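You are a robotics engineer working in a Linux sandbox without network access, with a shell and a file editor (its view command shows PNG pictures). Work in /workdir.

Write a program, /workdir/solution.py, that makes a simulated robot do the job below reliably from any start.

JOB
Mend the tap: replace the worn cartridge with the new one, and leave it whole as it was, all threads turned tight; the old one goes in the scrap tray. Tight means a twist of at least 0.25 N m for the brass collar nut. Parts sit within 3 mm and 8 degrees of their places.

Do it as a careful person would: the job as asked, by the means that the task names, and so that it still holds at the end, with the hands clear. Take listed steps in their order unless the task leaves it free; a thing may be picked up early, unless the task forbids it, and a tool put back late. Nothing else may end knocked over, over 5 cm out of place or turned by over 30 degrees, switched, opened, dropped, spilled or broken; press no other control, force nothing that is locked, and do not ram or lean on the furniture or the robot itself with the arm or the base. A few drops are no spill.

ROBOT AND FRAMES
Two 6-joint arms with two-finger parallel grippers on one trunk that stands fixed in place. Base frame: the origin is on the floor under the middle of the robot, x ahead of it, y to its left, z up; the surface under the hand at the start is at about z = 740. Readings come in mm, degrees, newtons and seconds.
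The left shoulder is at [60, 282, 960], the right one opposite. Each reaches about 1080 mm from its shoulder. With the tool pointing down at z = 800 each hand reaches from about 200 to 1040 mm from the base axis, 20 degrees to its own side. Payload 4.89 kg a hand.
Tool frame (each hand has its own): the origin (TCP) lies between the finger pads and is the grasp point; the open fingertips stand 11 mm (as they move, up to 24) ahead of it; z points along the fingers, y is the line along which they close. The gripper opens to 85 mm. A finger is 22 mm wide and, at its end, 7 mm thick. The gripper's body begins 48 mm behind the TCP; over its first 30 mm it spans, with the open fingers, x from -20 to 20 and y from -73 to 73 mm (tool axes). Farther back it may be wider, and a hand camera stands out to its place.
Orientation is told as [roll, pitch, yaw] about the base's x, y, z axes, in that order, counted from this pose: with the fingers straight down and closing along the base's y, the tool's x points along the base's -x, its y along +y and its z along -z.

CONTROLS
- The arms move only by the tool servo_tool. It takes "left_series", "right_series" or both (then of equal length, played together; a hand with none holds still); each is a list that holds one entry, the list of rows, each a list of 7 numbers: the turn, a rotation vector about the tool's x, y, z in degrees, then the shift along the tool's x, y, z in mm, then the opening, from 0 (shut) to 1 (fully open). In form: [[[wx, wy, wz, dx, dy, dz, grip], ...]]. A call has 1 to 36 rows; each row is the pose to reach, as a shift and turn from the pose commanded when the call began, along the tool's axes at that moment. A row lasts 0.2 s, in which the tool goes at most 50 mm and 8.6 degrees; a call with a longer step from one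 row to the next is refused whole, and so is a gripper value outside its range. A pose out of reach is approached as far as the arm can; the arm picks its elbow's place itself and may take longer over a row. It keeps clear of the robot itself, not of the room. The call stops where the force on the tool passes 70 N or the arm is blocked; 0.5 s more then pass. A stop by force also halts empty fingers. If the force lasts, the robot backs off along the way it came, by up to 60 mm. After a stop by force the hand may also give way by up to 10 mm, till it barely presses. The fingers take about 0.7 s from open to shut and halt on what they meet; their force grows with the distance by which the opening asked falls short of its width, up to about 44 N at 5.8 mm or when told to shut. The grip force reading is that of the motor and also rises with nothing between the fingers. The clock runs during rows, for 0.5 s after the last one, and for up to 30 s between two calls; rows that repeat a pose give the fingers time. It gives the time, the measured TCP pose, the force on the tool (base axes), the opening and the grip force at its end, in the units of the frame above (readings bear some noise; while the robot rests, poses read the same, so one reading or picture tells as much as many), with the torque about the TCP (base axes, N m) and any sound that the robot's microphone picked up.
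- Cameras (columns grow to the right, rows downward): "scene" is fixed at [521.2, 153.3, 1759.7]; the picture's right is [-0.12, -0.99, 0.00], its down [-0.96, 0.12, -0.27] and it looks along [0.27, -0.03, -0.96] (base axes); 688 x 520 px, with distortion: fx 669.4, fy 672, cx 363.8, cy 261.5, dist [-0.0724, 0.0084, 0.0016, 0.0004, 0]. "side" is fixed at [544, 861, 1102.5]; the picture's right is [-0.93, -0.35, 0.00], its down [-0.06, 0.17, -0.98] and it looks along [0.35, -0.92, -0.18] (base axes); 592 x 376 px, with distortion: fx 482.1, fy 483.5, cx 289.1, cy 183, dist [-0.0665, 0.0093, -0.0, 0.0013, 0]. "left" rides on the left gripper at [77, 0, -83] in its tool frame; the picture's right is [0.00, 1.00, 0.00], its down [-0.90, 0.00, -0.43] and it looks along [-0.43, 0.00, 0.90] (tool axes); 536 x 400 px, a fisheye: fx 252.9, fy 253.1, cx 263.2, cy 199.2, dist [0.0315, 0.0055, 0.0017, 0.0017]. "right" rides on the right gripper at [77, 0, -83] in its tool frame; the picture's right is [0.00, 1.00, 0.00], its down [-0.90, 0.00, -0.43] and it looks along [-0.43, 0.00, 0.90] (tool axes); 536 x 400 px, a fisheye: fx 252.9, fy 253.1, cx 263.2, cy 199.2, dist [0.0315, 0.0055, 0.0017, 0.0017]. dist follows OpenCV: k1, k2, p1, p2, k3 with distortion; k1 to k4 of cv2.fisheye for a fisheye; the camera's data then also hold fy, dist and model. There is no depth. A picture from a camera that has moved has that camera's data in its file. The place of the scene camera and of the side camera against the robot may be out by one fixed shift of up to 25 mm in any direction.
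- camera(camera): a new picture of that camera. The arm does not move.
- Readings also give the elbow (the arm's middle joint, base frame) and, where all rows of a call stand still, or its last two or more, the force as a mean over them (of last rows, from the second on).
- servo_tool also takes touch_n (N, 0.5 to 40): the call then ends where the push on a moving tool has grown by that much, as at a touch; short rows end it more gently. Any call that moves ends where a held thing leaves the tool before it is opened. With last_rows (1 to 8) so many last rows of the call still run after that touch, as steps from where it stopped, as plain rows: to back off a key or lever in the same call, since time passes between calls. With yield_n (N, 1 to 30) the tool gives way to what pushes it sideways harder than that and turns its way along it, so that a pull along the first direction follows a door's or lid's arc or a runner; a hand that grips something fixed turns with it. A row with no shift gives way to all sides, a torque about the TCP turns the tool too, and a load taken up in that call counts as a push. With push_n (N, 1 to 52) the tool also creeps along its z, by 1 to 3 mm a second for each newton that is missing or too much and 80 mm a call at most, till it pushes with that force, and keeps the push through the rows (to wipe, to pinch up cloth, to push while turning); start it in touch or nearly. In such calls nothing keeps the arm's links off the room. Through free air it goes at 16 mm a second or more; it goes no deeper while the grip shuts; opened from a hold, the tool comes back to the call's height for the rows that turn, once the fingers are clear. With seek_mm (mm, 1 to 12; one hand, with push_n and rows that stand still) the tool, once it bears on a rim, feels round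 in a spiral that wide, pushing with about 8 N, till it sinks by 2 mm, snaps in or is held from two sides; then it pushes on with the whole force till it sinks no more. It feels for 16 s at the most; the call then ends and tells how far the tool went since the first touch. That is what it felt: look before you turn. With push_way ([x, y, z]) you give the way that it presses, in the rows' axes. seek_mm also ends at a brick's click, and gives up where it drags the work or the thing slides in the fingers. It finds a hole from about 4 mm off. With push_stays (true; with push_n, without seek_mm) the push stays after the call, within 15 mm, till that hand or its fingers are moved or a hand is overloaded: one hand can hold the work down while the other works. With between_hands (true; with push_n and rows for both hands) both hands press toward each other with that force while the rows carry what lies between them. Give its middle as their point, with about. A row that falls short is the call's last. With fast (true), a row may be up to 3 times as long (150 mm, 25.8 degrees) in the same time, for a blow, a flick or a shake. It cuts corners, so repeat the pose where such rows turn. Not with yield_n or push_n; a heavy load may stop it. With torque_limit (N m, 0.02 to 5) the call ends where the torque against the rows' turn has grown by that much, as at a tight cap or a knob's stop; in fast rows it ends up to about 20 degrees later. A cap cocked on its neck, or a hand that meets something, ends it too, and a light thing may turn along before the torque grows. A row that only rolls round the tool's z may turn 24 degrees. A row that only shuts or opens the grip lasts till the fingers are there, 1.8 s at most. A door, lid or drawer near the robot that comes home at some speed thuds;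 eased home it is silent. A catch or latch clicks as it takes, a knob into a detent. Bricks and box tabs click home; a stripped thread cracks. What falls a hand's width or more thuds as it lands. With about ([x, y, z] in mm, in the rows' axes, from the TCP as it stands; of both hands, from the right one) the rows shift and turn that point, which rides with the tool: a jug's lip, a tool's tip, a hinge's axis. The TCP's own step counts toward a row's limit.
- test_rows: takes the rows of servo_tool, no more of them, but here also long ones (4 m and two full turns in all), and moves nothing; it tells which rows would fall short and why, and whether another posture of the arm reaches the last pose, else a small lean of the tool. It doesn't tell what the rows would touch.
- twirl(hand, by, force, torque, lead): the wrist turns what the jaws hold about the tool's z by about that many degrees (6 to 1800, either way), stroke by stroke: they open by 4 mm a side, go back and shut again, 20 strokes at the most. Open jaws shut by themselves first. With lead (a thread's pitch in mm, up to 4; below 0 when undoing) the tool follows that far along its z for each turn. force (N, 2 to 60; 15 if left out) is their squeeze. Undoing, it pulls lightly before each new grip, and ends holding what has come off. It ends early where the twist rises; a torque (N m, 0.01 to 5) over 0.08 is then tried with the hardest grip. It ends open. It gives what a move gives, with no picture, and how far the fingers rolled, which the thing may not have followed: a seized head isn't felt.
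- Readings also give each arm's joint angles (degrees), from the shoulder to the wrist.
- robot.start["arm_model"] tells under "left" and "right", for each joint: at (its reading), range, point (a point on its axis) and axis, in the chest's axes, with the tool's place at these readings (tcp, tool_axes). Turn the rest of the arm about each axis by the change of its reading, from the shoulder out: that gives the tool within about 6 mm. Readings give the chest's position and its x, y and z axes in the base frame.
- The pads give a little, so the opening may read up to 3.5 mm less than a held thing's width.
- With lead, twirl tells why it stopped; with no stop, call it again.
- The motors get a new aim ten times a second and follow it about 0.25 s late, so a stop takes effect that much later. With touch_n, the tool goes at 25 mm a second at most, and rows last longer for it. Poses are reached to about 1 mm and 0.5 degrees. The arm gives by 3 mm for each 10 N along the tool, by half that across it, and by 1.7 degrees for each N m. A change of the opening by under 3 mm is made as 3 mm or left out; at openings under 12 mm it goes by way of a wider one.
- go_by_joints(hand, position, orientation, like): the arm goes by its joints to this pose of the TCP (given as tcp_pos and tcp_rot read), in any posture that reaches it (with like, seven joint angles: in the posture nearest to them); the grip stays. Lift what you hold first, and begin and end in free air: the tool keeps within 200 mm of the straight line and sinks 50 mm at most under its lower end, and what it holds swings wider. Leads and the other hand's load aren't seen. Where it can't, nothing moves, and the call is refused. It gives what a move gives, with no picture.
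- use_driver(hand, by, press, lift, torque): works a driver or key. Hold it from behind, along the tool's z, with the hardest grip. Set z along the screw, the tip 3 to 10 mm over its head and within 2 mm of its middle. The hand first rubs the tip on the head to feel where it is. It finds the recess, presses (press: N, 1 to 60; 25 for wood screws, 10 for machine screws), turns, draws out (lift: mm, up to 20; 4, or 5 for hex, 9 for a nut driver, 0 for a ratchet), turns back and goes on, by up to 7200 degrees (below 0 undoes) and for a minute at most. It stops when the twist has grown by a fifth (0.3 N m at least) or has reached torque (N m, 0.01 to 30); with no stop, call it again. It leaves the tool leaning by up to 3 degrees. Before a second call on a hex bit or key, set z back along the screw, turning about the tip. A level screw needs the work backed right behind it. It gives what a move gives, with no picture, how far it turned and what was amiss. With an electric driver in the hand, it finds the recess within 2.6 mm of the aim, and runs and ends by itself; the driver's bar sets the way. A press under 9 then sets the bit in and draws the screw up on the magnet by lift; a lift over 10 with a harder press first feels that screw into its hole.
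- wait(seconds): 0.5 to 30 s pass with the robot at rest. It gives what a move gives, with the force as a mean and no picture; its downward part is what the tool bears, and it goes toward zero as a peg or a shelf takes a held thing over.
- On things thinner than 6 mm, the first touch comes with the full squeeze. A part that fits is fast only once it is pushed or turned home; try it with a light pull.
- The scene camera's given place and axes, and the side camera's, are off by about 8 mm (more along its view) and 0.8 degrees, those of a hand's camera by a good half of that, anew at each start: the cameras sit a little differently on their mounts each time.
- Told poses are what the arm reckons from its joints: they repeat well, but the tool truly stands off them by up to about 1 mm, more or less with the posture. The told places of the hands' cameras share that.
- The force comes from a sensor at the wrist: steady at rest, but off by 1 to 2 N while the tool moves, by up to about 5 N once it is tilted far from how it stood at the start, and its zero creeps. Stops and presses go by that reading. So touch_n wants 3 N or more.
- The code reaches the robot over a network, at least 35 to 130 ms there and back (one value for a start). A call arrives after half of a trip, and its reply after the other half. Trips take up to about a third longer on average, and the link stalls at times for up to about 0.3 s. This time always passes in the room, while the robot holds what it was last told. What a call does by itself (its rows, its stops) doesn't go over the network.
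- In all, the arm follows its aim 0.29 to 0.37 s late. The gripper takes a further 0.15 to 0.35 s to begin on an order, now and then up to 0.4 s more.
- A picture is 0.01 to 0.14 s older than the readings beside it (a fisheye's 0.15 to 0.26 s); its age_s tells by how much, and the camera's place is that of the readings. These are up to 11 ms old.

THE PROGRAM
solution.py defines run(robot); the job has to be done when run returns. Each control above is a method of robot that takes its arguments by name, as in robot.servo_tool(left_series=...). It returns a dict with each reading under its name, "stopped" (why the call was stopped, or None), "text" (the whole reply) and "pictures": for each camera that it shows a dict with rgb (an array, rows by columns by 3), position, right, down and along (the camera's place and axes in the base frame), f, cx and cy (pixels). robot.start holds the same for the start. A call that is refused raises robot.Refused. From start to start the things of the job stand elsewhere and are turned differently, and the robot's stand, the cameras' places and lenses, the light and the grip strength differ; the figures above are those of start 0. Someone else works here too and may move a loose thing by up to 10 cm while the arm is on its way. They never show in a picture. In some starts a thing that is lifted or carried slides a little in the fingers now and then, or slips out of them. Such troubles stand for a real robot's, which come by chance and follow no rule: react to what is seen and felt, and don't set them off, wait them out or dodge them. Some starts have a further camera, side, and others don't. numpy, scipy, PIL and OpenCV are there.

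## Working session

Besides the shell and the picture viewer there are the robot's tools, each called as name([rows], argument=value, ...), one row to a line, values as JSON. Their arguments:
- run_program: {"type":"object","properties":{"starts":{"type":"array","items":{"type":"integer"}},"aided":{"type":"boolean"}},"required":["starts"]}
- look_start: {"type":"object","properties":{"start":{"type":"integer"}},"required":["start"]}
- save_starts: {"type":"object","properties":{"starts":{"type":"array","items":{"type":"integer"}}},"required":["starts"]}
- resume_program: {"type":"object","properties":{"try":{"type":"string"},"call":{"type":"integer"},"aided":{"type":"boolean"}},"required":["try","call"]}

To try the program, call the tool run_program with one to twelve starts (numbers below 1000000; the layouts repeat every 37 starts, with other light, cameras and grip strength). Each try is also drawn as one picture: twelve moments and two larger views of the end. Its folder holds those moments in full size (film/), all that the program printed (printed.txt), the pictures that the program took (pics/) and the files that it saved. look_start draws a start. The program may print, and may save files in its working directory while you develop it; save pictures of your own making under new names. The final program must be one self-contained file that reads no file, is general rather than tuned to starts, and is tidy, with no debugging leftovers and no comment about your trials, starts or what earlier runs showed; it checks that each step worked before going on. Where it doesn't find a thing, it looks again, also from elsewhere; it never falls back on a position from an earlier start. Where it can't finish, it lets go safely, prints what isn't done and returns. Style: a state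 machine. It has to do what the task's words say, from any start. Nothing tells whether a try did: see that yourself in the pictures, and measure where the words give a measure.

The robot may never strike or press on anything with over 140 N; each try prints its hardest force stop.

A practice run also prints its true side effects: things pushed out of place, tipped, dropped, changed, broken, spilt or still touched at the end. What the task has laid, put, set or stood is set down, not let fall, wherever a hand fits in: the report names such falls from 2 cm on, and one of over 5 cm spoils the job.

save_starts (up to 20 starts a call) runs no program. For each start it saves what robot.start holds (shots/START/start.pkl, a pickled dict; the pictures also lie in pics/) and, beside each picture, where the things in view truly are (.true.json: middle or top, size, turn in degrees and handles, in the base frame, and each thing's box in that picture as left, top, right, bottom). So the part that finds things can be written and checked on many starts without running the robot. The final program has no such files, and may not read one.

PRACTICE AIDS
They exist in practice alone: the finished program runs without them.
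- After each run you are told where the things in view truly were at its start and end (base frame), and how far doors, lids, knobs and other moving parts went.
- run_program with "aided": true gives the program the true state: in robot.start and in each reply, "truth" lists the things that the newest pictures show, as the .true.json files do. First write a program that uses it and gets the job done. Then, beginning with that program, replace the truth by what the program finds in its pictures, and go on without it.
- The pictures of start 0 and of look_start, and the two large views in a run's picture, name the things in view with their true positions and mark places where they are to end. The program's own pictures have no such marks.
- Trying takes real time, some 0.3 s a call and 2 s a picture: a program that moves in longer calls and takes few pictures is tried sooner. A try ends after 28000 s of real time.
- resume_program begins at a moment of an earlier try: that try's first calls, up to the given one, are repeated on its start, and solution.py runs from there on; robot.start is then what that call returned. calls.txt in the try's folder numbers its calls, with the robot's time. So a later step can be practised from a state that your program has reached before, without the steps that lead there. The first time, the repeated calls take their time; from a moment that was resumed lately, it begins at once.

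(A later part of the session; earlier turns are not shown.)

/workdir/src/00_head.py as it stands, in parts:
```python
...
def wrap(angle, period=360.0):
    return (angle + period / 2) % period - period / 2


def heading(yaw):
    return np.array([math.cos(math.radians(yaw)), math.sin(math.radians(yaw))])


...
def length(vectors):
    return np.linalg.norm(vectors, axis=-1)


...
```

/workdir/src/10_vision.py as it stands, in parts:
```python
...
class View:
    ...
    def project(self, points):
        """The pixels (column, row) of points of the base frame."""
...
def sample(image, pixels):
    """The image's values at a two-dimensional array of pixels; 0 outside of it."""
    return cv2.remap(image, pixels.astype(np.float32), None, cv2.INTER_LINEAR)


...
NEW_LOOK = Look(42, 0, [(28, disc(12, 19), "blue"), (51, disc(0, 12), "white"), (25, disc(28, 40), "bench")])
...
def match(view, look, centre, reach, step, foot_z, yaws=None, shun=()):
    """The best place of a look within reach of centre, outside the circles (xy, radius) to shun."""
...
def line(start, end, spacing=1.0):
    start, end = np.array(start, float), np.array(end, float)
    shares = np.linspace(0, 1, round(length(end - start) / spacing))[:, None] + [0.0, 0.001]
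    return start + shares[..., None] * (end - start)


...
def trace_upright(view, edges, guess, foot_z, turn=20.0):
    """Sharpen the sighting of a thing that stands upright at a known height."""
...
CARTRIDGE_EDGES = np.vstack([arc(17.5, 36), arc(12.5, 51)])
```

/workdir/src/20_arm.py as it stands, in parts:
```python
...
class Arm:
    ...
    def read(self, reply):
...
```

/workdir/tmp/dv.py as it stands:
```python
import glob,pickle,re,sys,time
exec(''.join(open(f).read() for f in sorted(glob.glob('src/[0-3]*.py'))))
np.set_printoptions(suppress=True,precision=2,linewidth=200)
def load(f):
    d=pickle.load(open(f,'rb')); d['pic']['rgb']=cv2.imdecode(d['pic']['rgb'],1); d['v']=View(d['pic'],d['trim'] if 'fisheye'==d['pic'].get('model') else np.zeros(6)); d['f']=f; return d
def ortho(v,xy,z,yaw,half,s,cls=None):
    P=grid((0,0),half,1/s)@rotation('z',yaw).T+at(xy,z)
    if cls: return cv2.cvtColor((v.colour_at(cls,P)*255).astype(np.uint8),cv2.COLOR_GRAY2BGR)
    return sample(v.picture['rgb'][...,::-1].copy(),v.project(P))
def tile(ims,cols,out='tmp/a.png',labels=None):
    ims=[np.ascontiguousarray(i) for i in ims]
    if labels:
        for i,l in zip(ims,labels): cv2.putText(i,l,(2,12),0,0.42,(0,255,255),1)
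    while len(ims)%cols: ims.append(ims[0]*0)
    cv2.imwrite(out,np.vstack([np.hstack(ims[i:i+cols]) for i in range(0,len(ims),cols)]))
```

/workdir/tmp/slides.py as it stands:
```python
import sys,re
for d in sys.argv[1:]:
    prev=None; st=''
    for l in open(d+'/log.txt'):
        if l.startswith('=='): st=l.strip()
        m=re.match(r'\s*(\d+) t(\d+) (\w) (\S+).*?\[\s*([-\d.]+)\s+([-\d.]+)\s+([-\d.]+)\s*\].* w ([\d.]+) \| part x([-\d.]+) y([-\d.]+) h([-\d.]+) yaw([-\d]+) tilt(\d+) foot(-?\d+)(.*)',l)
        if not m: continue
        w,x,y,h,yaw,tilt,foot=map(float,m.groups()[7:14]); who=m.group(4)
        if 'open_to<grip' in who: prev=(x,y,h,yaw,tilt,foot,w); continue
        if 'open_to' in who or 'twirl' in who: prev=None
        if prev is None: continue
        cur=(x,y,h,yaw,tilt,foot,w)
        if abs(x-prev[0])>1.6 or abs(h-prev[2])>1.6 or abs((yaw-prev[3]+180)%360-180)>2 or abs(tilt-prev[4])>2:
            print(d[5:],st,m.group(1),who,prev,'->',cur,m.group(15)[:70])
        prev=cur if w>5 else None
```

```bash
cd /workdir && ls runs | tail -20; grep DROP runs/015*/log.txt | sed 's/runs\/015_//; s/\/log.txt:/ /'; du -sh runs; df -h /workdir | tail -1
```

```text
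014_start26
014_start29
014_start31
014_start34
014_start36
014_start5
014_start6
014_start7
015_start10
015_start11
015_start13
015_start15
015_start16
015_start17
015_start2
015_start23
015_start4
015_start5
015_start8
015_start9
start10 DROP lever 1/5 at 0,-1 tilt 4 foot 857.0 spare 179 n 37
start11 DROP lever 0/5 at -380,-65 tilt 90 foot 728.0 spare 415 n 37
start11 DROP dome 4/5 at -120,-184 tilt 180 foot 740.0 spare 139 n 55
start11 DROP stop 3/5 at -72,-179 tilt 180 foot 740.0 spare 102 n 73
start11 DROP collar 0/5 at 0,0 tilt 0 foot 833.0 spare 120 n 121
start11 DROP worn 3/7 at -8,-74 tilt 84 foot 739.0 spare 99 n 139
start11 DROP new 3/3 at 93,-37 tilt 0 foot 740.0 spare 19 n 159
start13 DROP lever 2/5 at -170,-84 tilt 177 foot 734.0 spare 366 n 37
start13 DROP dome 5/5 at -46,125 tilt 0 foot 740.0 spare 313 n 55
start13 DROP stop 3/5 at 51,93 tilt 180 foot 740.0 spare 212 n 73
start13 DROP collar 2/6 at -173,239 tilt 180 foot 740.0 spare 441 n 121
start13 DROP worn 7/10 at -3,-227 tilt 90 foot 738.0 spare 149 n 139
start13 DROP new 2/5 at 0,-108 tilt 0 foot 740.0 spare 203 n 159
start15 DROP lever 0/5 at -36,141 tilt 177 foot 734.0 spare 122 n 37
start16 DROP lever 3/5 at 45,-134 tilt 177 foot 734.0 spare 74 n 37
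start16 DROP dome 1/5 at -1,0 tilt 0 foot 829.0 spare 175 n 55
start17 DROP lever 3/5 at -204,-95 tilt 177 foot 734.0 spare 329 n 37
start17 DROP dome 3/5 at -209,-24 tilt 180 foot 740.0 spare 382 n 55
start17 DROP stop 5/5 at -26,201 tilt 0 foot 740.0 spare 319 n 73
start17 DROP collar 1/5 at 0,0 tilt 0 foot 833.0 spare 223 n 124
start2 DROP lever 2/5 at -78,-78 tilt 166 foot 733.0 spare 187 n 38
start2 DROP dome 4/5 at 5,269 tilt 0 foot 740.0 spare 163 n 56
start23 DROP lever 3/5 at -116,-199 tilt 177 foot 734.0 spare 173 n 37
start4 DROP lever 0/5 at -288,24 tilt 177 foot 734.0 spare 454 n 38
start4 DROP dome 2/5 at -46,331 tilt 0 foot 740.0 spare 246 n 56
start5 DROP lever 4/5 at -517,-148 tilt 0 foot 0.0 spare 393 n 37
start5 DROP dome 4/5 at -2692,-427 tilt 90 foot -6.0 spare -1236 n 55
start8 DROP lever 1/5 at -102,-115 tilt 0 foot 740.0 spare 335 n 38
start8 DROP dome 4/5 at -104,56 tilt 0 foot 740.0 spare 407 n 56
start8 DROP stop 4/5 at -33,79 tilt 162 foot 738.0 spare 345 n 74
start8 DROP collar 3/5 at 17,114 tilt 0 foot 740.0 spare 301 n 122
start8 DROP worn 5/9 at -52,-255 tilt 90 foot 740.0 spare 211 n 140
start8 DROP new 0/5 at -184,-39 tilt 0 foot 740.0 spare 444 n 160
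start9 DROP lever 0/5 at -73,-66 tilt 90 foot 740.0 spare 168 n 38
start9 DROP dome 1/5 at 0,0 tilt 0 foot 829.0 spare 131 n 56
828M	runs
/dev/vda        252G  2.4G   79G   3% /
```

```bash
cd /workdir && python3 tmp/slides.py runs/013_* runs/014_* | cut -c1-260; grep -n "RECOVER" runs/01[34]*/log.txt
```

```text
013_start0 == LAY_DOWN dome cover 51 travel<lay_down (0.1, -0.3, 23.2, 0.0, 0.0, 903.0, 53.9) -> (-54.5, -120.7, 190.2, 136.0, 25.0, 736.0, 0.0)  stopped in row 5 (left hand): the held thing left the tool {'heard': 
013_start0 == LAY_DOWN dome cover 69 travel<lay_down (-0.4, -0.7, 23.5, 180.0, 0.0, 755.0, 53.9) -> (9.4, -7.7, 186.4, 180.0, 0.0, 740.0, 1.7)  stopped in row 4 (left hand): the held thing left the tool 
013_start0 == SCRAP worn cartridge 148 travel<scrap (-0.9, -0.6, 62.8, 0.0, 0.0, 863.0, 24.9) -> (3.6, -1.0, 65.0, -0.0, 8.0, 861.0, 24.9)   
013_start0 == FIT new cartridge 174 travel<fit (1.0, 0.2, 62.8, -8.0, 0.0, 863.0, 24.9) -> (74.0, -41.3, 193.1, -13.0, 90.0, 733.0, 0.0)  stopped in row 11 (left hand): the held thing left the tool {'heard':
013_start12 == SCRAP worn cartridge 116 travel<scrap (0.1, -0.2, 62.7, 1.0, 0.0, 863.0, 24.9) -> (3.6, 0.9, 64.6, 1.0, 6.0, 861.0, 24.9)   
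013_start3 == LAY_DOWN dome cover 51 travel<lay_down (0.2, 0.7, 23.9, 0.0, 0.0, 902.0, 54.0) -> (0.2, 0.8, 16.5, 0.0, 0.0, 909.0, 54.0)   
013_start3 == SCRAP worn cartridge 114 travel<scrap (0.1, 0.2, 63.1, 0.0, 0.0, 863.0, 24.9) -> (2.0, 0.5, 64.4, 0.0, 4.0, 861.0, 24.9)   
013_start3 == LAY_DOWN lever 299 travel<lay_down (-1.4, -0.1, 25.9, -18.0, 1.0, 900.0, 45.6) -> (-1.9, -0.5, 29.5, -21.0, 3.0, 896.0, 45.1)   
013_start3 == FIT lever 373 feel_down<fit (0.5, 0.1, 25.9, -5.0, 0.0, 865.0, 44.8) -> (0.0, 0.4, 23.0, -1.0, 0.0, 862.0, 44.0)   
014_start18 == PICK_UP worn cartridge 140 look (0.1, 0.1, 62.4, -0.0, 0.0, 755.0, 24.8) -> (0.1, 0.1, 68.5, -0.0, 2.0, 749.0, 24.8)   
014_start18 == SCRAP worn cartridge 146 travel<scrap (0.5, -0.7, 68.1, -1.0, 2.0, 858.0, 24.8) -> (4.6, -0.0, 70.7, -1.0, 8.0, 855.0, 24.8)   
014_start18 == FIT stop ring 254 feel_down<fit (-0.9, -0.8, 24.3, 1.0, 0.0, 901.0, 33.6) -> (-0.4, -0.6, 22.3, -0.0, 0.0, 846.0, 33.6)   
014_start18 == PICK_UP dome cover 272 pick_up (0.2, -1.0, 24.0, -0.0, 0.0, 740.0, 54.0) -> (0.1, -1.2, 27.8, -0.0, 1.0, 751.0, 54.0)   
014_start18 == FIT dome cover 282 feel_down<fit (-0.3, -0.6, 27.7, -0.0, 1.0, 829.0, 54.0) -> (-0.6, -1.0, 24.8, -0.0, 0.0, 828.0, 54.0)   {'heard': 'snap'}
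014_start18 == FIT lever 310 travel<fit (-0.3, -0.7, 25.0, -0.0, 0.0, 901.0, 44.0) -> (-0.5, -0.2, 31.0, -0.0, 4.0, 894.0, 44.0)   
014_start26 == LAY_DOWN lever 32 travel<lay_down (0.5, 0.8, 26.4, 0.0, 0.0, 899.0, 44.1) -> (-19.0, 196.2, 179.7, 143.0, 171.0, 746.0, 31.2)  stopped in row 5 (left hand): the held thing left the tool {'heard': 
014_start6 == TAKE_OFF lever 28 take_off (-0.3, -0.2, 25.6, 1.0, 0.0, 861.0, 44.0) -> (-0.1, -0.9, 31.4, -0.0, 4.0, 885.0, 44.0)   {'heard': 'pop'}
014_start6 == LAY_DOWN lever 35 feel_down<set_down (0.0, -0.7, 32.0, -0.0, 4.0, 751.0, 44.0) -> (1.6, 0.1, 37.2, -0.0, 0.0, 740.0, 44.0)  stopped in row 5 (left hand): TOUCH 
014_start6 == LAY_DOWN dome cover 53 set_down<lay_down (0.4, -0.5, 23.9, 1.0, 0.0, 902.0, 54.0) -> (12.8, -13.9, 55.6, -18.0, 0.0, 740.0, 14.8)  stopped in row 6 (left hand): the held thing left the tool 
014_start6 == FIT dome cover 250 travel<fit (0.0, -0.5, 24.3, -18.0, 0.0, 902.0, 54.0) -> (-76.3, -6.5, 185.8, -36.0, 0.0, 740.0, 0.0)  stopped in row 4 (left hand): the held thing left the tool {'heard': 
runs/013_start0/log.txt:80:== RECOVER dome cover
runs/013_start0/log.txt:107:== RECOVER dome cover
runs/013_start0/log.txt:242:== RECOVER new cartridge
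runs/014_start26/log.txt:57:== RECOVER lever
runs/014_start6/log.txt:82:== RECOVER dome cover
runs/014_start6/log.txt:340:== RECOVER dome cover
```

```bash
cd /workdir && for r in 013_start0 014_start26 014_start6; do echo "#### $r"; grep -B4 -A2 "== RECOVER" runs/$r/log.txt | sed 's/np.float64//g; s/array//g; s/\(\.[0-9][0-9]\)[0-9]\+/\1/g; s/  */ /g' | grep -v PIC | cut -c1-260; done
```

```text
#### 013_start0
== LAY_DOWN dome cover
 bare_spot [779.99 374.28]
 50 t80 l travel<lay_down [839.9 199.3 926.2] [ 0. -0.1 6.5] F [0 0 0] Tz -0.01 w 53.9 | part x0.1 y-0.3 h23.2 yaw0 tilt0 foot903 
 51 t82 l travel<lay_down [780.5 374.1 926.2] [-0.1 0.2 6.5] F [0 0 0] Tz 0.0 w 0.0 | part x-54.5 y-120.7 h190.2 yaw136 tilt25 foot736 stopped in row 5 (left hand): the held thing left the tool {'heard': 'thud'}
== RECOVER dome cover
 52 t84 l open_to<recover [780.3 373.9 926.1] [-0.2 0.3 6.5] F [0 0 0] Tz 0.0 w 73.9 | part x-63.6 y-87.3 h186.1 yaw180 tilt0 foot740 
--
== LAY_DOWN dome cover
 bare_spot [779.99 374.28]
 69 t101 l travel<lay_down [726.8 280.6 926.4] [-0.1 0.1 6.5] F [0 0 0] Tz 0.0 w 1.7 | part x9.4 y-7.7 h186.4 yaw180 tilt0 foot740 stopped in row 4 (left hand): the held thing left the tool 
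== RECOVER dome cover
 70 t103 l open_to<recover [726.8 280.5 926. ] [-0.1 0.3 6.5] F [0 0 0] Tz 0.01 w 74.8 | part x9.4 y-7.6 h186.0 yaw180 tilt0 foot740 
--
== FIT new cartridge
173 t371 l travel<fit [775.4 62.1 925.8] [ 0. -0.2 -148.9] F [ 1 0 -2] Tz 0.01 w 24.9 | part x1.0 y0.2 h62.8 yaw-8 tilt0 foot863 
174 t374 l travel<fit [806.8 128.6 926.1] [ 0. -0.2 -68. ] F [0 0 0] Tz 0.01 w 0.0 | part x74.0 y-41.3 h193.1 yaw-13 tilt90 foot733 stopped in row 11 (left hand): the held thing left the tool {'heard': 'thud'}
== RECOVER new cartridge
175 t375 l open_to<recover [806.8 128.6 926.1] [ 0. -0.1 -68.1] F [1 0 0] Tz 0.01 w 45.2 | part x73.7 y-42.1 h193.1 yaw-13 tilt90 foot733 
#### 014_start26
== LAY_DOWN lever
 bare_spot [695.86 183.69]
 31 t47 l travel<lay_down [755.9 9. 925.4] [-0.1 0. -4.4] F [ 0 0 -2] Tz 0.02 w 44.1 | part x0.5 y0.8 h26.4 yaw0 tilt0 foot899 
 32 t48 l travel<lay_down [695.5 183.6 925.7] [-0.1 -0.1 -4.3] F [0 0 0] Tz 0.03 w 31.2 | part x-19.0 y196.2 h179.7 yaw143 tilt171 foot746 stopped in row 5 (left hand): the held thing left the tool {'heard': 'thud'}
== RECOVER lever
 33 t50 l open_to<recover [695.4 183.7 925.6] [ 0. -0.1 -4.3] F [0 0 0] Tz 0.02 w 64.2 | part x-20.7 y248.2 h191.6 yaw135 tilt177 foot734 
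#### 014_start6
 50 t81 l travel<lay_down [744.9 48.1 925.6] [ 0.1 -0.1 -4.8] F [ 0 0 -1] Tz -0.01 w 54.0 | part x0.1 y-0.1 h23.6 yaw1 tilt0 foot902 
 51 t82 l travel<lay_down [579.3 -36.6 925.8] [ 0.2 -0.1 -4.8] F [0 0 0] Tz 0.0 w 54.0 | part x-0.3 y-0.4 h23.8 yaw1 tilt0 foot902 
 52 t83 l settle<lay_down [579.6 -36.5 925.9] [ 0.1 -0.1 -4.8] F [0 1 0] Tz -0.01 w 54.0 | part x0.4 y-0.5 h23.9 yaw1 tilt0 foot902 
 53 t85 l set_down<lay_down [581.4 -39.1 795.6] [-0.3 -0.1 -4.9] F [-1 -3 11] Tz -0.01 w 14.8 | part x12.8 y-13.9 h55.6 yaw-18 tilt0 foot740 stopped in row 6 (left hand): the held thing left the tool 
== RECOVER dome cover
 54 t87 l open_to<recover [580.7 -37.2 792.9] [ 0.2 -0.1 -4.9] F [0 0 0] Tz 0.0 w 74.0 | part x13.0 y-19.8 h52.9 yaw-17 tilt0 foot740 
--
== FIT dome cover
249 t583 l travel<fit [580. -35.5 926.3] [ 0. -0.2 -4.5] F [ 0 1 -1] Tz 0.01 w 54.0 | part x0.0 y-0.5 h24.3 yaw-18 tilt0 foot902 
250 t584 l travel<fit [696.6 24.5 925.8] [ 0. 0.1 -4.5] F [0 0 0] Tz 0.01 w 0.0 | part x-76.3 y-6.5 h185.8 yaw-36 tilt0 foot740 stopped in row 4 (left hand): the held thing left the tool {'heard': 'thud'}
== RECOVER dome cover
251 t586 l open_to<recover [696.3 24.2 925.9] [ 0.1 0. -4.6] F [0 0 0] Tz 0.0 w 74.8 | part x-76.0 y-6.3 h185.9 yaw-35 tilt0 foot740 
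```

```bash
cd /workdir && cat > tmp/drops.py <<'E'
exec(open('tmp/dv.py').read())
def drops(pat='runs/015_*'):
    out=[]
    for d in sorted(glob.glob(pat)):
        for l in open(d+'/log.txt'):
            if l.startswith('DROP'):
                n=int(l.split()[-1]); f=glob.glob(d+'/%03d_*.pkl'%n)
                if f: out.append((f[0],d.split('start')[1]+' '+l.split()[1]+' '+l.split()[6]))
    return out
if __name__=='__main__':
    ims=[];lab=[]
    for f,l in drops():
        d=load(f)
        if not d['tr'] or d['tr'][1]<700: continue
        t=[t for t in d['truth'] if l.split()[1] in t['name']][0]
        ims.append(ortho(d['v'],np.array(t['centre'][:2]),t['centre'][2],0,65,1.6)); lab.append(l)
    tile(ims,7,labels=lab)
E
python3 tmp/drops.py
```

```text
(no output)
```

View /workdir/tmp/a.png

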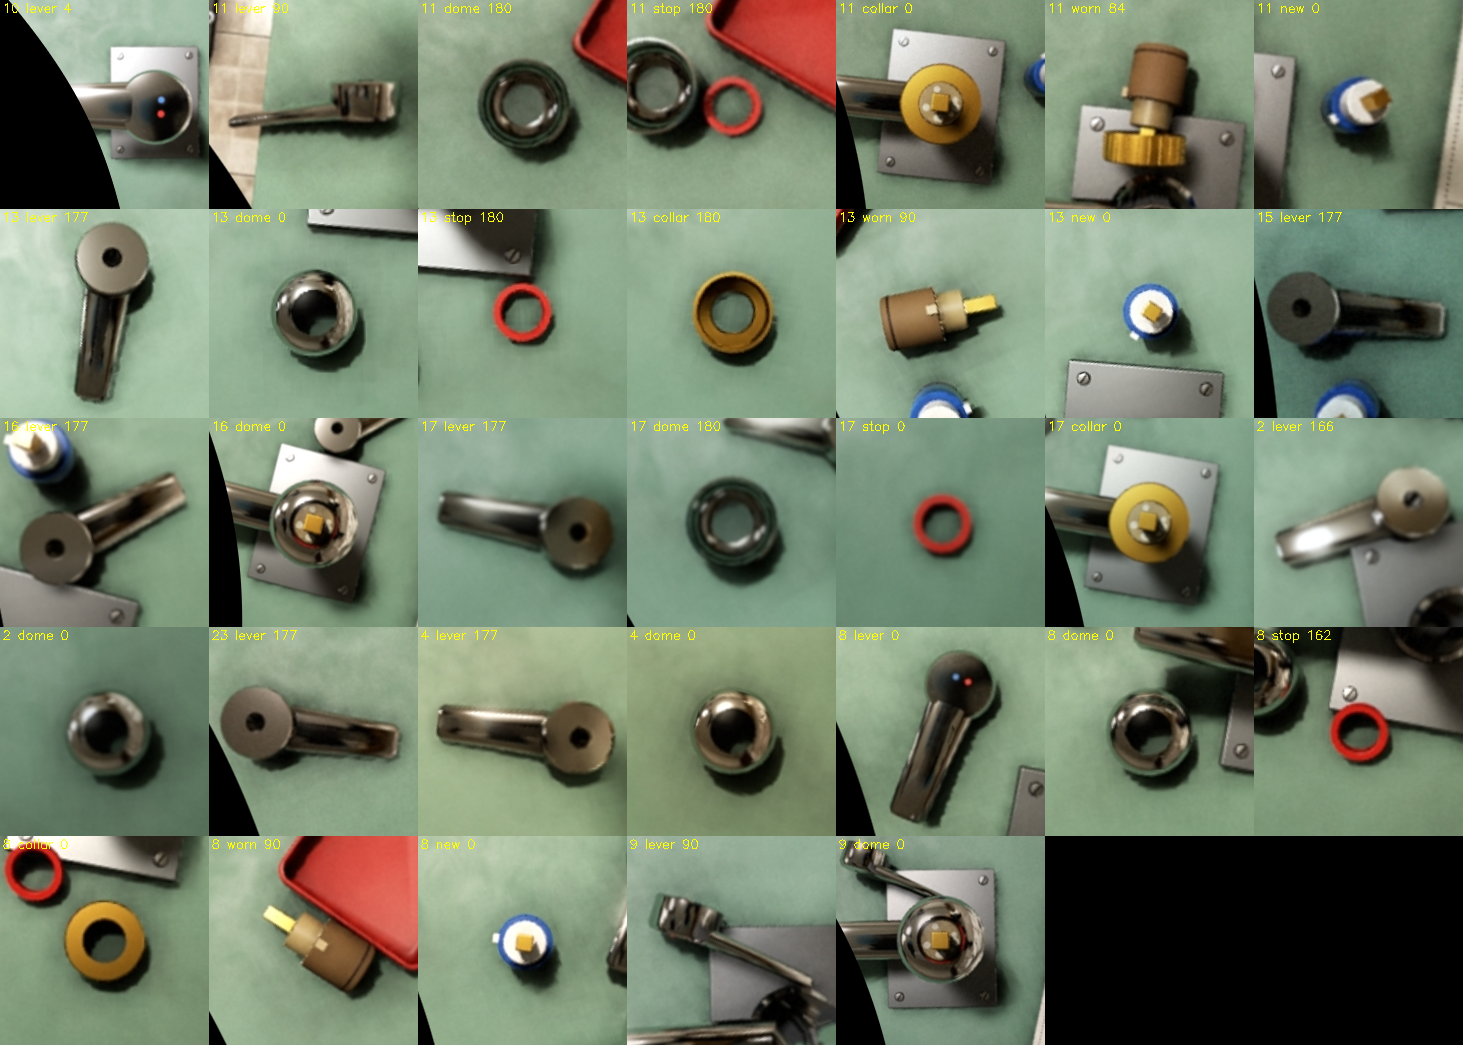

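View /workdir/start0/pics/000_scene.png

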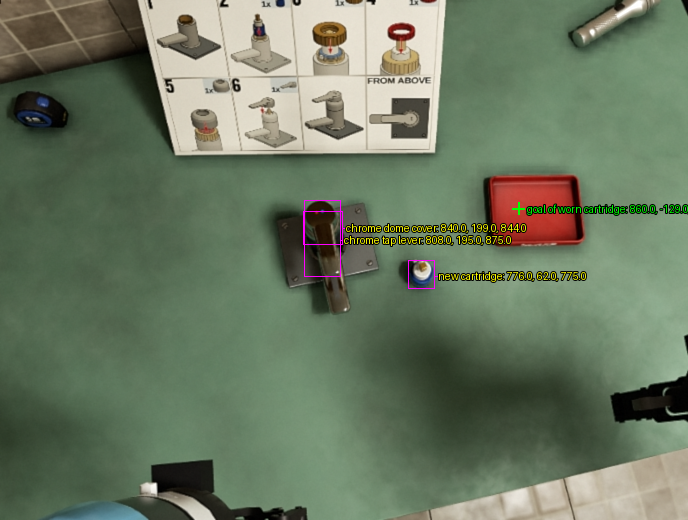

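```bash
cd /workdir && cat > tmp/lug.py <<'E'
exec(open('tmp/dv.py').read())
import os
def true_of(d,name):
    for t in d['truth'] or []:
        if t['name']==name:
            yaw=t['yaw']+90; c=np.array(t['centre'][:2],float)
            return c+heading(yaw)*1.5,t['foot_top_z'][0],wrap(yaw),t['tilt']
def lugset():
    if os.path.exists('tmp/lugset.pkl'): return pickle.load(open('tmp/lugset.pkl','rb'))
    out=[]
    for f in sorted(glob.glob('runs/01[345]_*/*.pkl')):
        d=pickle.load(open(f,'rb'))
        if d['pic'].get('model')!='fisheye': continue
        t=true_of(d,'new cartridge')
        if not t or t[3]>2 or abs(t[1]-740)>1: continue
        off=length(np.array(d['pic']['position'][:2])-t[0])
        out.append((f,t,off,d['pic']['position'][2]))
    pickle.dump(out,open('tmp/lugset.pkl','wb')); return out
if __name__=='__main__':
    S=lugset(); print(len(S),sum(s[2]<30 for s in S),sum(s[2]<100 for s in S))
    ims=[];lab=[]
    for f,t,off,z in S:
        if off>100 or 'new' not in f: continue
        d=load(f); ims.append(ortho(d['v'],t[0],776,t[2],30,2.6)); lab.append('%s o%d z%d'%(f.split('start')[1].split('/')[0],off,z))
    tile(ims[:54],9,labels=lab)
E
python3 tmp/lug.py
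```

```text
420 22 86
```

View /workdir/tmp/a.png

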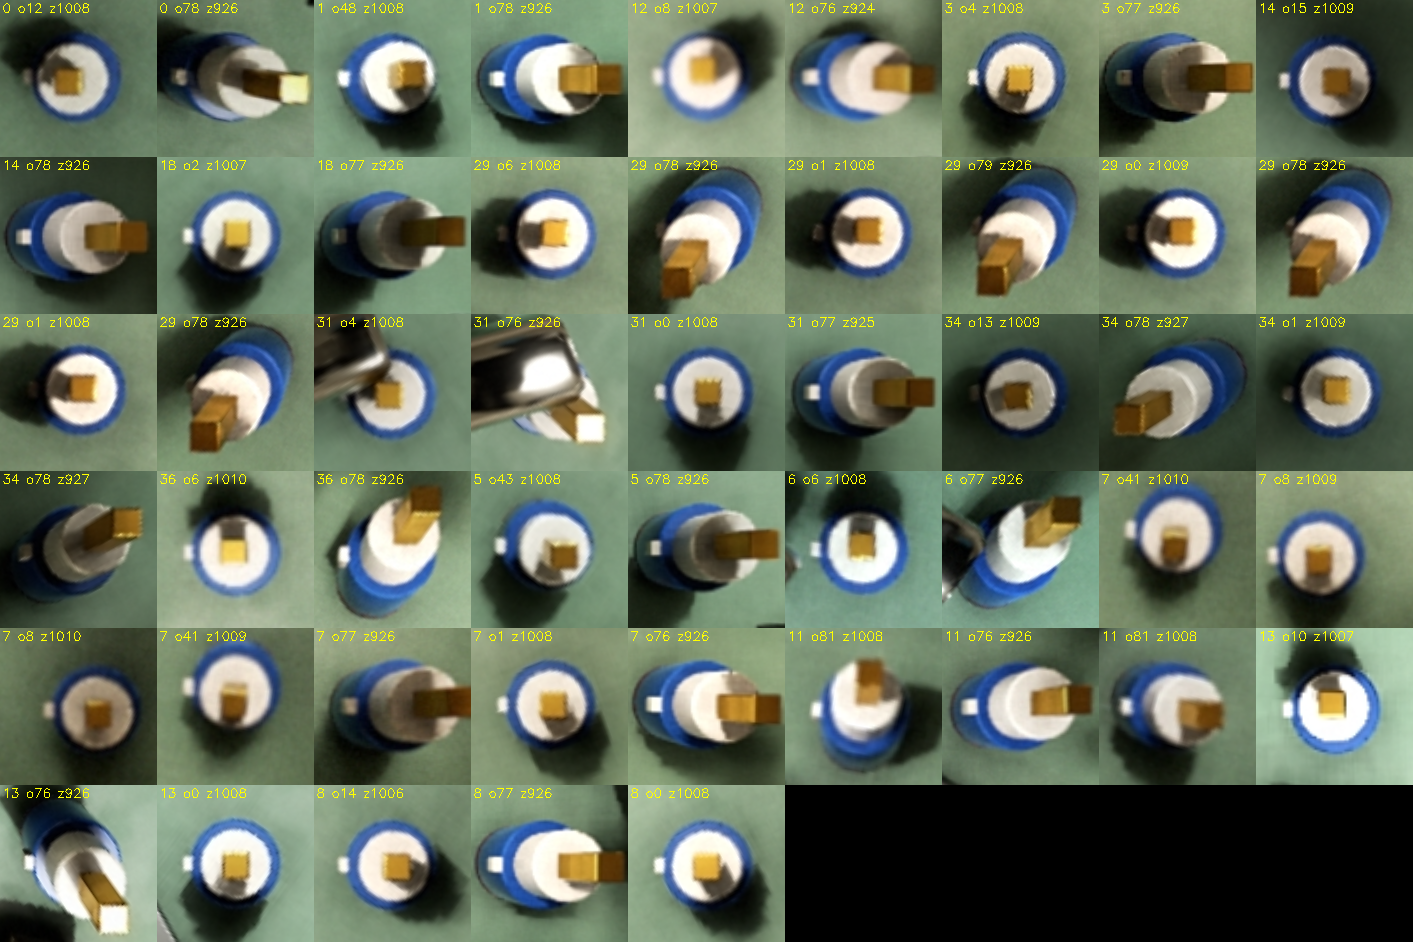

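```bash
cd /workdir && cat > tmp/lug2.py <<'E'
__name__='x'
exec(open('tmp/lug.py').read())
def lug2(view, xy, foot_z):
    angles = np.radians(np.arange(360.0))[:, None]
    radii = np.array([17.5, 18.5, 19.5])
    rim = np.dstack([xy[0] - radii * np.cos(angles), xy[1] - radii * np.sin(angles), np.full((360, 3), foot_z + 36)])
    w = np.log(sample(view.image[...,0].copy(), view.project(rim)).mean(axis=1)+25)
    def sector(start, end):
        return np.mean([np.roll(w, -shift) for shift in range(start, end + 1)], axis=0)
    scores = (sector(-5, 5) + sector(-9, 9)) / 2 - np.maximum(sector(-26, -14), sector(14, 26))
    k=scores.argmax(); s2=scores[abs(wrap(np.arange(360)-k))>25].max()
    sh=np.arange(-14,15); ww=np.roll(w,-k)[sh]; ww=np.maximum(ww-(ww.max()+ww.min())/2,0)
    return wrap(k),wrap(k+(sh*ww).sum()/ww.sum()),scores[k],s2
for f,t,off,z in lugset():
    if off>100 or 'new' not in f: continue
    d=load(f); v=d['v']; m=match(v,NEW_LOOK,t[0],12,0.7,740); tr=trace_upright(v,CARTRIDGE_EDGES,m,740)
    a,b,s,s2=lug2(v,tr.xy,740)
    print(f.split('start')[1].split('/')[0],'o%d z%d'%(off,z),'cam%d'%wrap(d['pose'][5]-t[2]),'e%.1f sh%.2f'%(length(tr.xy-t[0]),tr.score),'err %.1f %.1f score %.2f next %.2f'%(wrap(a-t[2]),wrap(b-t[2]),s,s2))
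E
python3 tmp/lug2.py | sort -k3,3 -s | paste - - 
```

```text
8 o14 z1006 cam-54 e0.8 sh0.90 err 1.0 0.5 score 0.61 next 0.04	12 o8 z1007 cam-121 e1.0 sh0.89 err -1.0 -0.7 score 0.43 next 0.02
18 o2 z1007 cam37 e0.2 sh0.91 err 0.0 0.3 score 0.65 next 0.03	13 o10 z1007 cam179 e1.0 sh0.96 err -1.0 -0.6 score 0.49 next 0.08
0 o12 z1008 cam130 e1.1 sh0.84 err -1.0 -3.0 score 0.14 next 0.04	1 o48 z1008 cam-20 e0.8 sh0.80 err 1.0 0.4 score 0.88 next 0.08
3 o4 z1008 cam23 e0.5 sh0.90 err 1.0 0.5 score 0.59 next 0.02	29 o6 z1008 cam99 e0.9 sh0.93 err 1.0 1.9 score 0.43 next 0.04
29 o1 z1008 cam114 e1.6 sh0.94 err 1.0 2.2 score 0.41 next 0.04	29 o1 z1008 cam118 e1.3 sh0.95 err 1.0 2.7 score 0.22 next 0.02
31 o4 z1008 cam148 e0.8 sh0.93 err 21.0 22.8 score 0.22 next 0.15	31 o0 z1008 cam20 e0.6 sh0.88 err 1.0 0.7 score 0.67 next 0.02
5 o43 z1008 cam36 e2.3 sh0.71 err -1.0 -1.2 score 0.78 next 0.06	6 o6 z1008 cam-171 e0.2 sh0.93 err 0.0 -0.5 score 0.60 next 0.02
7 o1 z1008 cam-20 e0.6 sh0.96 err 1.0 0.7 score 0.53 next 0.02	11 o81 z1008 cam-79 e1.1 sh0.78 err 1.0 -0.4 score 0.59 next 0.25
11 o81 z1008 cam15 e1.2 sh0.73 err 0.0 0.5 score 1.36 next 0.21	13 o0 z1008 cam35 e0.0 sh0.88 err 0.0 0.1 score 0.52 next 0.03
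8 o0 z1008 cam-28 e0.9 sh0.94 err 0.0 0.4 score 0.55 next 0.01	14 o15 z1009 cam30 e1.1 sh0.86 err 0.0 -0.3 score 0.86 next 0.03
29 o0 z1009 cam116 e1.3 sh0.96 err 1.0 1.9 score 0.38 next 0.04	34 o13 z1009 cam162 e0.9 sh0.94 err 0.0 1.1 score 0.45 next 0.03
34 o1 z1009 cam-153 e0.7 sh0.99 err -2.0 -2.8 score 0.54 next 0.02	7 o8 z1009 cam-11 e5.8 sh0.87 err 1.0 0.6 score 0.53 next 0.01
7 o41 z1009 cam98 e8.6 sh0.78 err -2.0 -2.3 score 0.61 next 0.05	36 o6 z1010 cam179 e0.9 sh0.93 err -1.0 -1.2 score 0.35 next 0.04
7 o41 z1010 cam98 e8.5 sh0.80 err -1.0 -2.0 score 0.56 next 0.05	7 o8 z1010 cam-151 e7.1 sh0.85 err 1.0 0.7 score 0.66 next 0.04
12 o76 z924 cam0 e1.5 sh0.70 err 0.0 -0.2 score 1.23 next 0.27	31 o77 z925 cam0 e0.9 sh0.70 err 0.0 0.7 score 1.46 next 0.20
0 o78 z926 cam8 e1.8 sh0.59 err 1.0 -0.2 score 1.18 next 0.44	1 o78 z926 cam0 e0.9 sh0.77 err 0.0 0.3 score 1.41 next 0.24
3 o77 z926 cam0 e1.3 sh0.63 err -1.0 0.7 score 0.75 next 0.46	14 o78 z926 cam0 e1.6 sh0.77 err 0.0 0.4 score 1.56 next 0.28
18 o77 z926 cam0 e0.6 sh0.58 err -2.0 -0.3 score 0.48 next 0.44	29 o78 z926 cam123 e1.9 sh0.76 err -41.0 -42.3 score 0.34 next 0.32
29 o79 z926 cam123 e2.7 sh0.76 err -104.0 -103.5 score 0.24 next 0.18	29 o78 z926 cam124 e2.1 sh0.79 err -103.0 -103.5 score 0.21 next 0.20
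29 o78 z926 cam125 e2.2 sh0.80 err -102.0 -101.8 score 0.24 next 0.22	31 o76 z926 cam40 e1.8 sh0.58 err -139.0 -140.1 score 0.30 next 0.10
36 o78 z926 cam-55 e1.6 sh0.74 err -4.0 -2.4 score 1.30 next 0.22	5 o78 z926 cam-1 e1.1 sh0.62 err -1.0 -0.8 score 1.33 next 0.34
6 o77 z926 cam-40 e1.6 sh0.71 err 22.0 23.3 score 1.03 next 0.17	7 o77 z926 cam-3 e4.8 sh0.64 err -1.0 0.3 score 0.58 next 0.37
7 o76 z926 cam1 e1.4 sh0.71 err 1.0 0.9 score 1.43 next 0.22	11 o76 z926 cam-2 e0.2 sh0.74 err 0.0 -0.5 score 1.39 next 0.44
13 o76 z926 cam55 e0.3 sh0.58 err 1.0 0.5 score 0.55 next 0.28	8 o77 z926 cam1 e1.7 sh0.73 err 0.0 0.3 score 1.37 next 0.27
34 o78 z927 cam147 e1.2 sh0.83 err 2.0 2.2 score 0.49 next 0.20	34 o78 z927 cam-31 e0.2 sh0.67 err -4.0 -3.4 score 0.73 next 0.45
```

```bash
cd /workdir && W=200 ./lg 014_start34 "== FIT new" 200 | grep "<fit\|==\|lug\|check_seat" | head -64 | cut -d' ' -f4-
```

```text
cartridge
feel_down<fit {'touch_n': 6.0} [748. -73.2 897. ] [ 0.1 -0.2 -12.3] F [1 0 1] Tz 0.02 w 24.4 | part x0.6 y-0.2 h62.0 yaw-148 tilt0 foot835 TOUCH 
feel_down<fit {'touch_n': 6.0} [748.8 -73.6 899. ] [ 0.1 -0.1 -12.3] F [-1 0 0] Tz 0.01 w 24.4 | part x0.8 y0.3 h62.0 yaw-148 tilt0 foot837 TOUCH 
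feel_down<fit {'touch_n': 6.0} [746.8 -73. 897.1] [ 0.1 -0.2 -12.3] F [0 0 1] Tz 0.01 w 24.4 | part x0.7 y0.6 h62.1 yaw-148 tilt0 foot835 TOUCH 
feel_down<fit {'touch_n': 6.0} [747.8 -72.7 897.1] [ 0. -0.2 -12.3] F [ 0 -1 -1] Tz -0.01 w 24.4 | part x0.7 y0.4 h62.1 yaw-148 tilt0 foot835 TOUCH 
feel_down<fit {'touch_n': 6.0} [747.4 -74. 896.7] [ 0.2 -0.2 -12.3] F [0 1 1] Tz 0.04 w 24.4 | part x0.3 y-0.5 h62.7 yaw-147 tilt0 foot834 TOUCH 
feel_down<fit {'touch_n': 6.0} [749. -73.7 897.2] [ -0.3 0.6 -12.3] F [-4 0 1] Tz 0.01 w 24.4 | part x-0.4 y0.1 h62.2 yaw-147 tilt1 foot835 TOUCH 
feel_down<fit {'touch_n': 6.0} [746.5 -72.9 896.5] [ 0.1 -0.3 -12.3] F [ 5 1 -3] Tz 0.01 w 24.4 | part x1.2 y-0.4 h62.5 yaw-147 tilt0 foot834 TOUCH 
cartridge
(xy=([413.99, -38.87]), yaw=-165.0, score=0.00)
cartridge
feel_down<fit {'touch_n': 6.0} [748. -73.2 892.1] [ 0.1 0. -37.1] F [1 0 1] Tz 0.0 w 24.7 | part x0.4 y0.3 h63.1 yaw31 tilt0 foot829 TOUCH 
feel_down<fit {'touch_n': 35} [748.7 -73.4 868.8] [ 0.2 -0.1 -37.1] F [-2 -2 26] Tz 0.04 w 24.7 | part x-0.3 y0.1 h62.8 yaw31 tilt0 foot806 
open_to<fit [748.9 -73.3 868.8] [ 0.1 0. -37.1] F [0 0 0] Tz 0.01 w 45.2 | part x-0.4 y-0.1 h62.8 yaw31 tilt0 foot806 
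cartridge
feel_down<check_seat {'touch_n': 35} [748.7 -73. 899.5] [ 0.1 -0.3 -12.3] F [0 0 3] Tz 0.02 w 0.0 | part x-0.2 y-0.2 h93.5 yaw6 tilt0 foot806 TOUCH 
nut
feel_down<fit {'touch_n': 6.0} [748. -73.2 856.5] [ 0.1 0. -12.1] F [ 0 -1 -1] Tz 0.01 w 48.1 | part x-0.0 y0.2 h23.5 yaw0 tilt0 foot833 TOUCH 
open_to<fit [748. -73.2 856.5] [ 0.1 0. -12.1] F [ 0 -1 -1] Tz 0.02 w 68.4 | part x-0.0 y0.2 h23.5 yaw0 tilt0 foot833 
nut
nut
ring
feel_down<fit {'touch_n': 6.0} [748.1 -72.9 869.8] [ 0.2 0. -12.5] F [1 0 1] Tz 0.0 w 33.5 | part x-0.1 y-0.1 h24.8 yaw0 tilt0 foot845 TOUCH 
open_to<fit [748.1 -72.9 869.8] [ 0.2 0. -12.5] F [1 0 0] Tz 0.0 w 54.1 | part x-0.1 y-0.1 h24.8 yaw0 tilt0 foot845 
ring
cover
feel_down<fit {'touch_n': 6.0} [748.6 -73.4 853.5] [ 0. -0.2 -12.2] F [1 1 2] Tz 0.0 w 54.1 | part x-0.7 y0.3 h24.5 yaw0 tilt0 foot829 TOUCH 
feel_down<fit {'touch_n': 35} [748.8 -73.6 852. ] [ 0. -0.2 -12.2] F [-3 -2 28] Tz 0.0 w 54.1 | part x-0.9 y0.4 h24.0 yaw0 tilt0 foot828 {'heard': 'snap'}
open_to<fit [748.8 -73.6 852. ] [ 0. -0.1 -12.2] F [0 0 1] Tz 0.0 w 74.1 | part x-0.9 y0.4 h24.0 yaw0 tilt0 foot828 
cover
feel_down<check_seat {'touch_n': 35} [748.4 -73. 882.7] [ -0.2 -0.4 -12.2] F [0 0 4] Tz 0.0 w 27.6 | part x-0.4 y-0.1 h54.7 yaw0 tilt0 foot828 TOUCH 

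feel_down<fit {'touch_n': 6.0} [748.9 -73.1 898.1] [ 0.1 0.2 -12. ] F [0 0 1] Tz 0.01 w 43.9 | part x-0.2 y-0.0 h25.1 yaw-1 tilt0 foot873 TOUCH 
feel_down<fit {'touch_n': 6.0} [749.1 -73.4 898. ] [ 0.1 0.3 -12. ] F [-1 1 0] Tz 0.0 w 43.9 | part x-0.5 y0.2 h25.0 yaw-1 tilt0 foot873 TOUCH 
feel_down<fit {'touch_n': 6.0} [747.8 -73.6 899.1] [ 0.1 -0.3 -12. ] F [ 1 0 -1] Tz 0.0 w 43.9 | part x-0.2 y0.5 h25.1 yaw-1 tilt0 foot874 TOUCH 
feel_down<fit {'touch_n': 6.0} [748.6 -72.9 898.5] [ 0.1 -0.2 -12. ] F [ 1 -1 -1] Tz 0.0 w 43.9 | part x0.1 y-0.2 h25.5 yaw-1 tilt0 foot873 TOUCH 
feel_down<fit {'touch_n': 6.0} [748.5 -73.5 898.3] [ 0.4 0. -11.9] F [0 3 1] Tz 0.0 w 43.9 | part x0.1 y0.4 h25.3 yaw-1 tilt0 foot873 TOUCH 
feel_down<fit {'touch_n': 6.0} [750.3 -73.6 899.9] [ 0.2 0.1 -11.9] F [-2 1 0] Tz 0.01 w 43.9 | part x-0.7 y0.4 h24.9 yaw-1 tilt0 foot875 TOUCH 
feel_down<fit {'touch_n': 6.0} [745.3 -73.1 900.6] [ 0.2 -0.1 -12. ] F [0 0 1] Tz 0.0 w 43.9 | part x-0.6 y-0.1 h24.6 yaw-1 tilt0 foot876 TOUCH 


feel_down<fit {'touch_n': 6.0} [748.4 -73. 887.2] [ -0.2 0.1 -12.4] F [0 0 2] Tz 0.0 w 44.5 | part x0.5 y0.7 h25.2 yaw2 tilt0 foot862 TOUCH 
feel_down<fit {'touch_n': 35} [748.4 -73.1 886.5] [ 0. -0.2 -12.3] F [-4 -2 28] Tz 0.05 w 44.5 | part x-0.3 y-0.4 h25.5 yaw2 tilt0 foot861 {'heard': 'snap'}
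open_to<fit [748.3 -73.1 886.4] [ 0.1 -0.2 -12.3] F [0 1 0] Tz 0.01 w 64.5 | part x-0.2 y-0.4 h25.4 yaw2 tilt0 foot861 

feel_down<check_seat {'touch_n': 35} [748.3 -72.9 907.4] [ 0.1 -0.2 -12.3] F [2 0 2] Tz 0.0 w 19.5 | part x-0.4 y0.4 h47.4 yaw2 tilt0 foot860 TOUCH {'heard': 'pop'}
```

```bash
cd /workdir && cat > tmp/heard.py <<'E'
import sys,re
for d in sys.argv[1:]:
    st='';out=[]
    for l in open(d+'/log.txt'):
        if l.startswith('=='): st=l.split()[1][:5].lower()+':'+l.split()[2][:4]
        m=re.search(r"'heard': '([^']*)'",l); F=re.search(r'F \[(.*?)\]',l); ft=re.search(r'foot(\d+)',l)
        if m: out.append('%s %s(%s)'%(st,m.group(1).upper(),F.group(1).split()[2]))
        elif 'feel_down<fit' in l and st=='fit:new': out.append('new@%s/%s'%(ft and ft.group(1),F.group(1).split()[2]))
    print(d[5:],' '.join(out)[:420])
E
python3 tmp/heard.py runs/013_* runs/014_*
```

```text
013_start0 take_:leve POP(-2) take_:dome POP(-1) lay_d:dome THUD(0) fit:new THUD(0)
013_start1 take_:leve POP(-2) take_:dome POP(0) new@829/1 new@806/25 fit:dome SNAP(27) fit:leve SNAP(24)
013_start12 take_:leve POP(-2) take_:dome POP(0) new@829/0 new@806/21 fit:dome SNAP(24) fit:leve SNAP(21)
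013_start3 take_:leve POP(-1) take_:dome POP(0) new@829/0 new@806/28 fit:dome SNAP(29) check:leve SNAP(4)
014_start11 take_:leve POP(-1) take_:dome POP(0)
014_start14 take_:leve POP(-2) take_:dome POP(0) new@828/-1 new@806/24 fit:dome SNAP(25) check:leve SNAP(4)
014_start18 take_:leve POP(-1) take_:dome POP(-1) new@829/1 new@806/26 fit:dome SNAP(28) fit:leve SNAP(25)
014_start23 take_:leve POP(0) take_:dome POP(1)
014_start26 take_:leve POP(-2) lay_d:leve THUD(0)
014_start29 take_:leve POP(-2) take_:dome POP(0) new@833/-3 new@833/-4 new@830/-4 new@810/26 new@833/-1 new@836/0 new@831/-4 new@809/24 new@833/-2 new@833/-1 new@832/-1 new@833/-1 new@832/-2 new@837/0 new@835/0 new@831/-4 new@810/27 new@832/-3 new@833/-3 new@833/-1 new@834/-1 new@834/0 new@838/1 new@837/1 new@834/-1 new@836/1 new@833/-2 new@834/-1 new@833/-4 new@838/0 new@833/0 new@834/1 new@836/2 new@831/-4 new@810/27 new@831/-
014_start31 take_:leve POP(-2) take_:dome POP(-1) new@835/0 new@835/1 new@834/1 new@834/0 new@835/-1 new@838/0 new@837/0 new@829/0 new@806/25 fit:dome SNAP(26)
014_start34 take_:leve POP(-1) take_:dome POP(0) new@835/1 new@837/0 new@835/1 new@835/-1 new@834/1 new@835/1 new@834/-3 new@829/1 new@806/26 fit:dome SNAP(28) fit:leve SNAP(28) check:leve POP(2) check:leve SNAP(0)
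014_start36 take_:leve POP(-2) take_:dome POP(0) new@829/0 new@806/24 fit:dome SNAP(24) check:leve SNAP(4)
014_start5 take_:leve POP(-1) take_:dome POP(-1) new@829/1 new@806/26 fit:dome SNAP(28) check:leve SNAP(4)
014_start6 take_:leve POP(-2) take_:dome POP(-1) new@829/1 new@806/26 fit:dome THUD(0)
014_start7 take_:leve POP(-1) take_:dome POP(0) new@829/0 new@806/22 fit:dome SNAP(26)
```

```bash
cd /workdir && cat > tmp/sizes.py <<'E'
__name__='x'
exec(open('tmp/drops.py').read())
ims=[];lab=[]
for f,l in drops():
    if l not in ('11 lever 90','13 lever 177','11 dome 180','17 dome 180','13 collar 180','13 worn 90','13 dome 0','8 lever 0'): continue
    d=load(f); t=[t for t in d['truth'] if l.split()[1] in t['name']][0]; print(l,t)
    z={'lever':762,'dome':772,'collar':757,'worn':757}[l.split()[1]]
    im=np.ascontiguousarray(ortho(d['v'],np.array(t['centre'][:2]),z,t['yaw']+90,56,3.5))
    for k in range(-50,51,10): cv2.line(im,(int(196+k*3.5),380),(int(196+k*3.5),392),(0,255,255)); cv2.line(im,(380,int(196+k*3.5)),(392,int(196+k*3.5)),(0,255,255))
    ims.append(im); lab.append(l)
tile(ims,4,labels=lab)
E
python3 tmp/sizes.py | cut -c1-330
```

```text
11 lever 90 {'name': 'chrome tap lever', 'centre': [466.0, 150.0, 758.0], 'size': [44.0, 107.0, 29.0], 'yaw': 178.0, 'tilt': 90, 'foot_top_z': [728.0, 788.0]}
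11 dome 180 {'name': 'chrome dome cover', 'centre': [736.0, 28.0, 756.0], 'size': [54.0, 54.0, 32.0], 'yaw': -79.0, 'tilt': 180, 'foot_top_z': [740.0, 772.0]}
13 lever 177 {'name': 'chrome tap lever', 'centre': [565.0, 149.0, 751.0], 'size': [44.0, 107.0, 29.0], 'yaw': 9.0, 'tilt': 177, 'foot_top_z': [734.0, 769.0]}
13 dome 0 {'name': 'chrome dome cover', 'centre': [667.0, 400.0, 756.0], 'size': [54.0, 54.0, 32.0], 'yaw': -86.0, 'tilt': 0, 'foot_top_z': [740.0, 772.0]}
13 collar 180 {'name': 'brass collar nut', 'centre': [532.0, 503.0, 748.0], 'size': [48.0, 48.0, 17.0], 'yaw': 104.0, 'tilt': 180, 'foot_top_z': [740.0, 757.0]}
13 worn 90 {'name': 'worn cartridge', 'centre': [736.0, 51.0, 759.0], 'size': [35.0, 38.0, 70.0], 'yaw': -102.0, 'tilt': 90, 'foot_top_z': [738.0, 780.0]}
17 dome 180 {'name': 'chrome dome cover', 'centre': [516.0, 134.0, 756.0], 'size': [54.0, 54.0, 32.0], 'yaw': -19.0, 'tilt': 180, 'foot_top_z': [740.0, 772.0]}
8 lever 0 {'name': 'chrome tap lever', 'centre': [590.0, 228.0, 754.0], 'size': [44.0, 107.0, 29.0], 'yaw': -158.0, 'tilt': 0, 'foot_top_z': [740.0, 769.0]}
```

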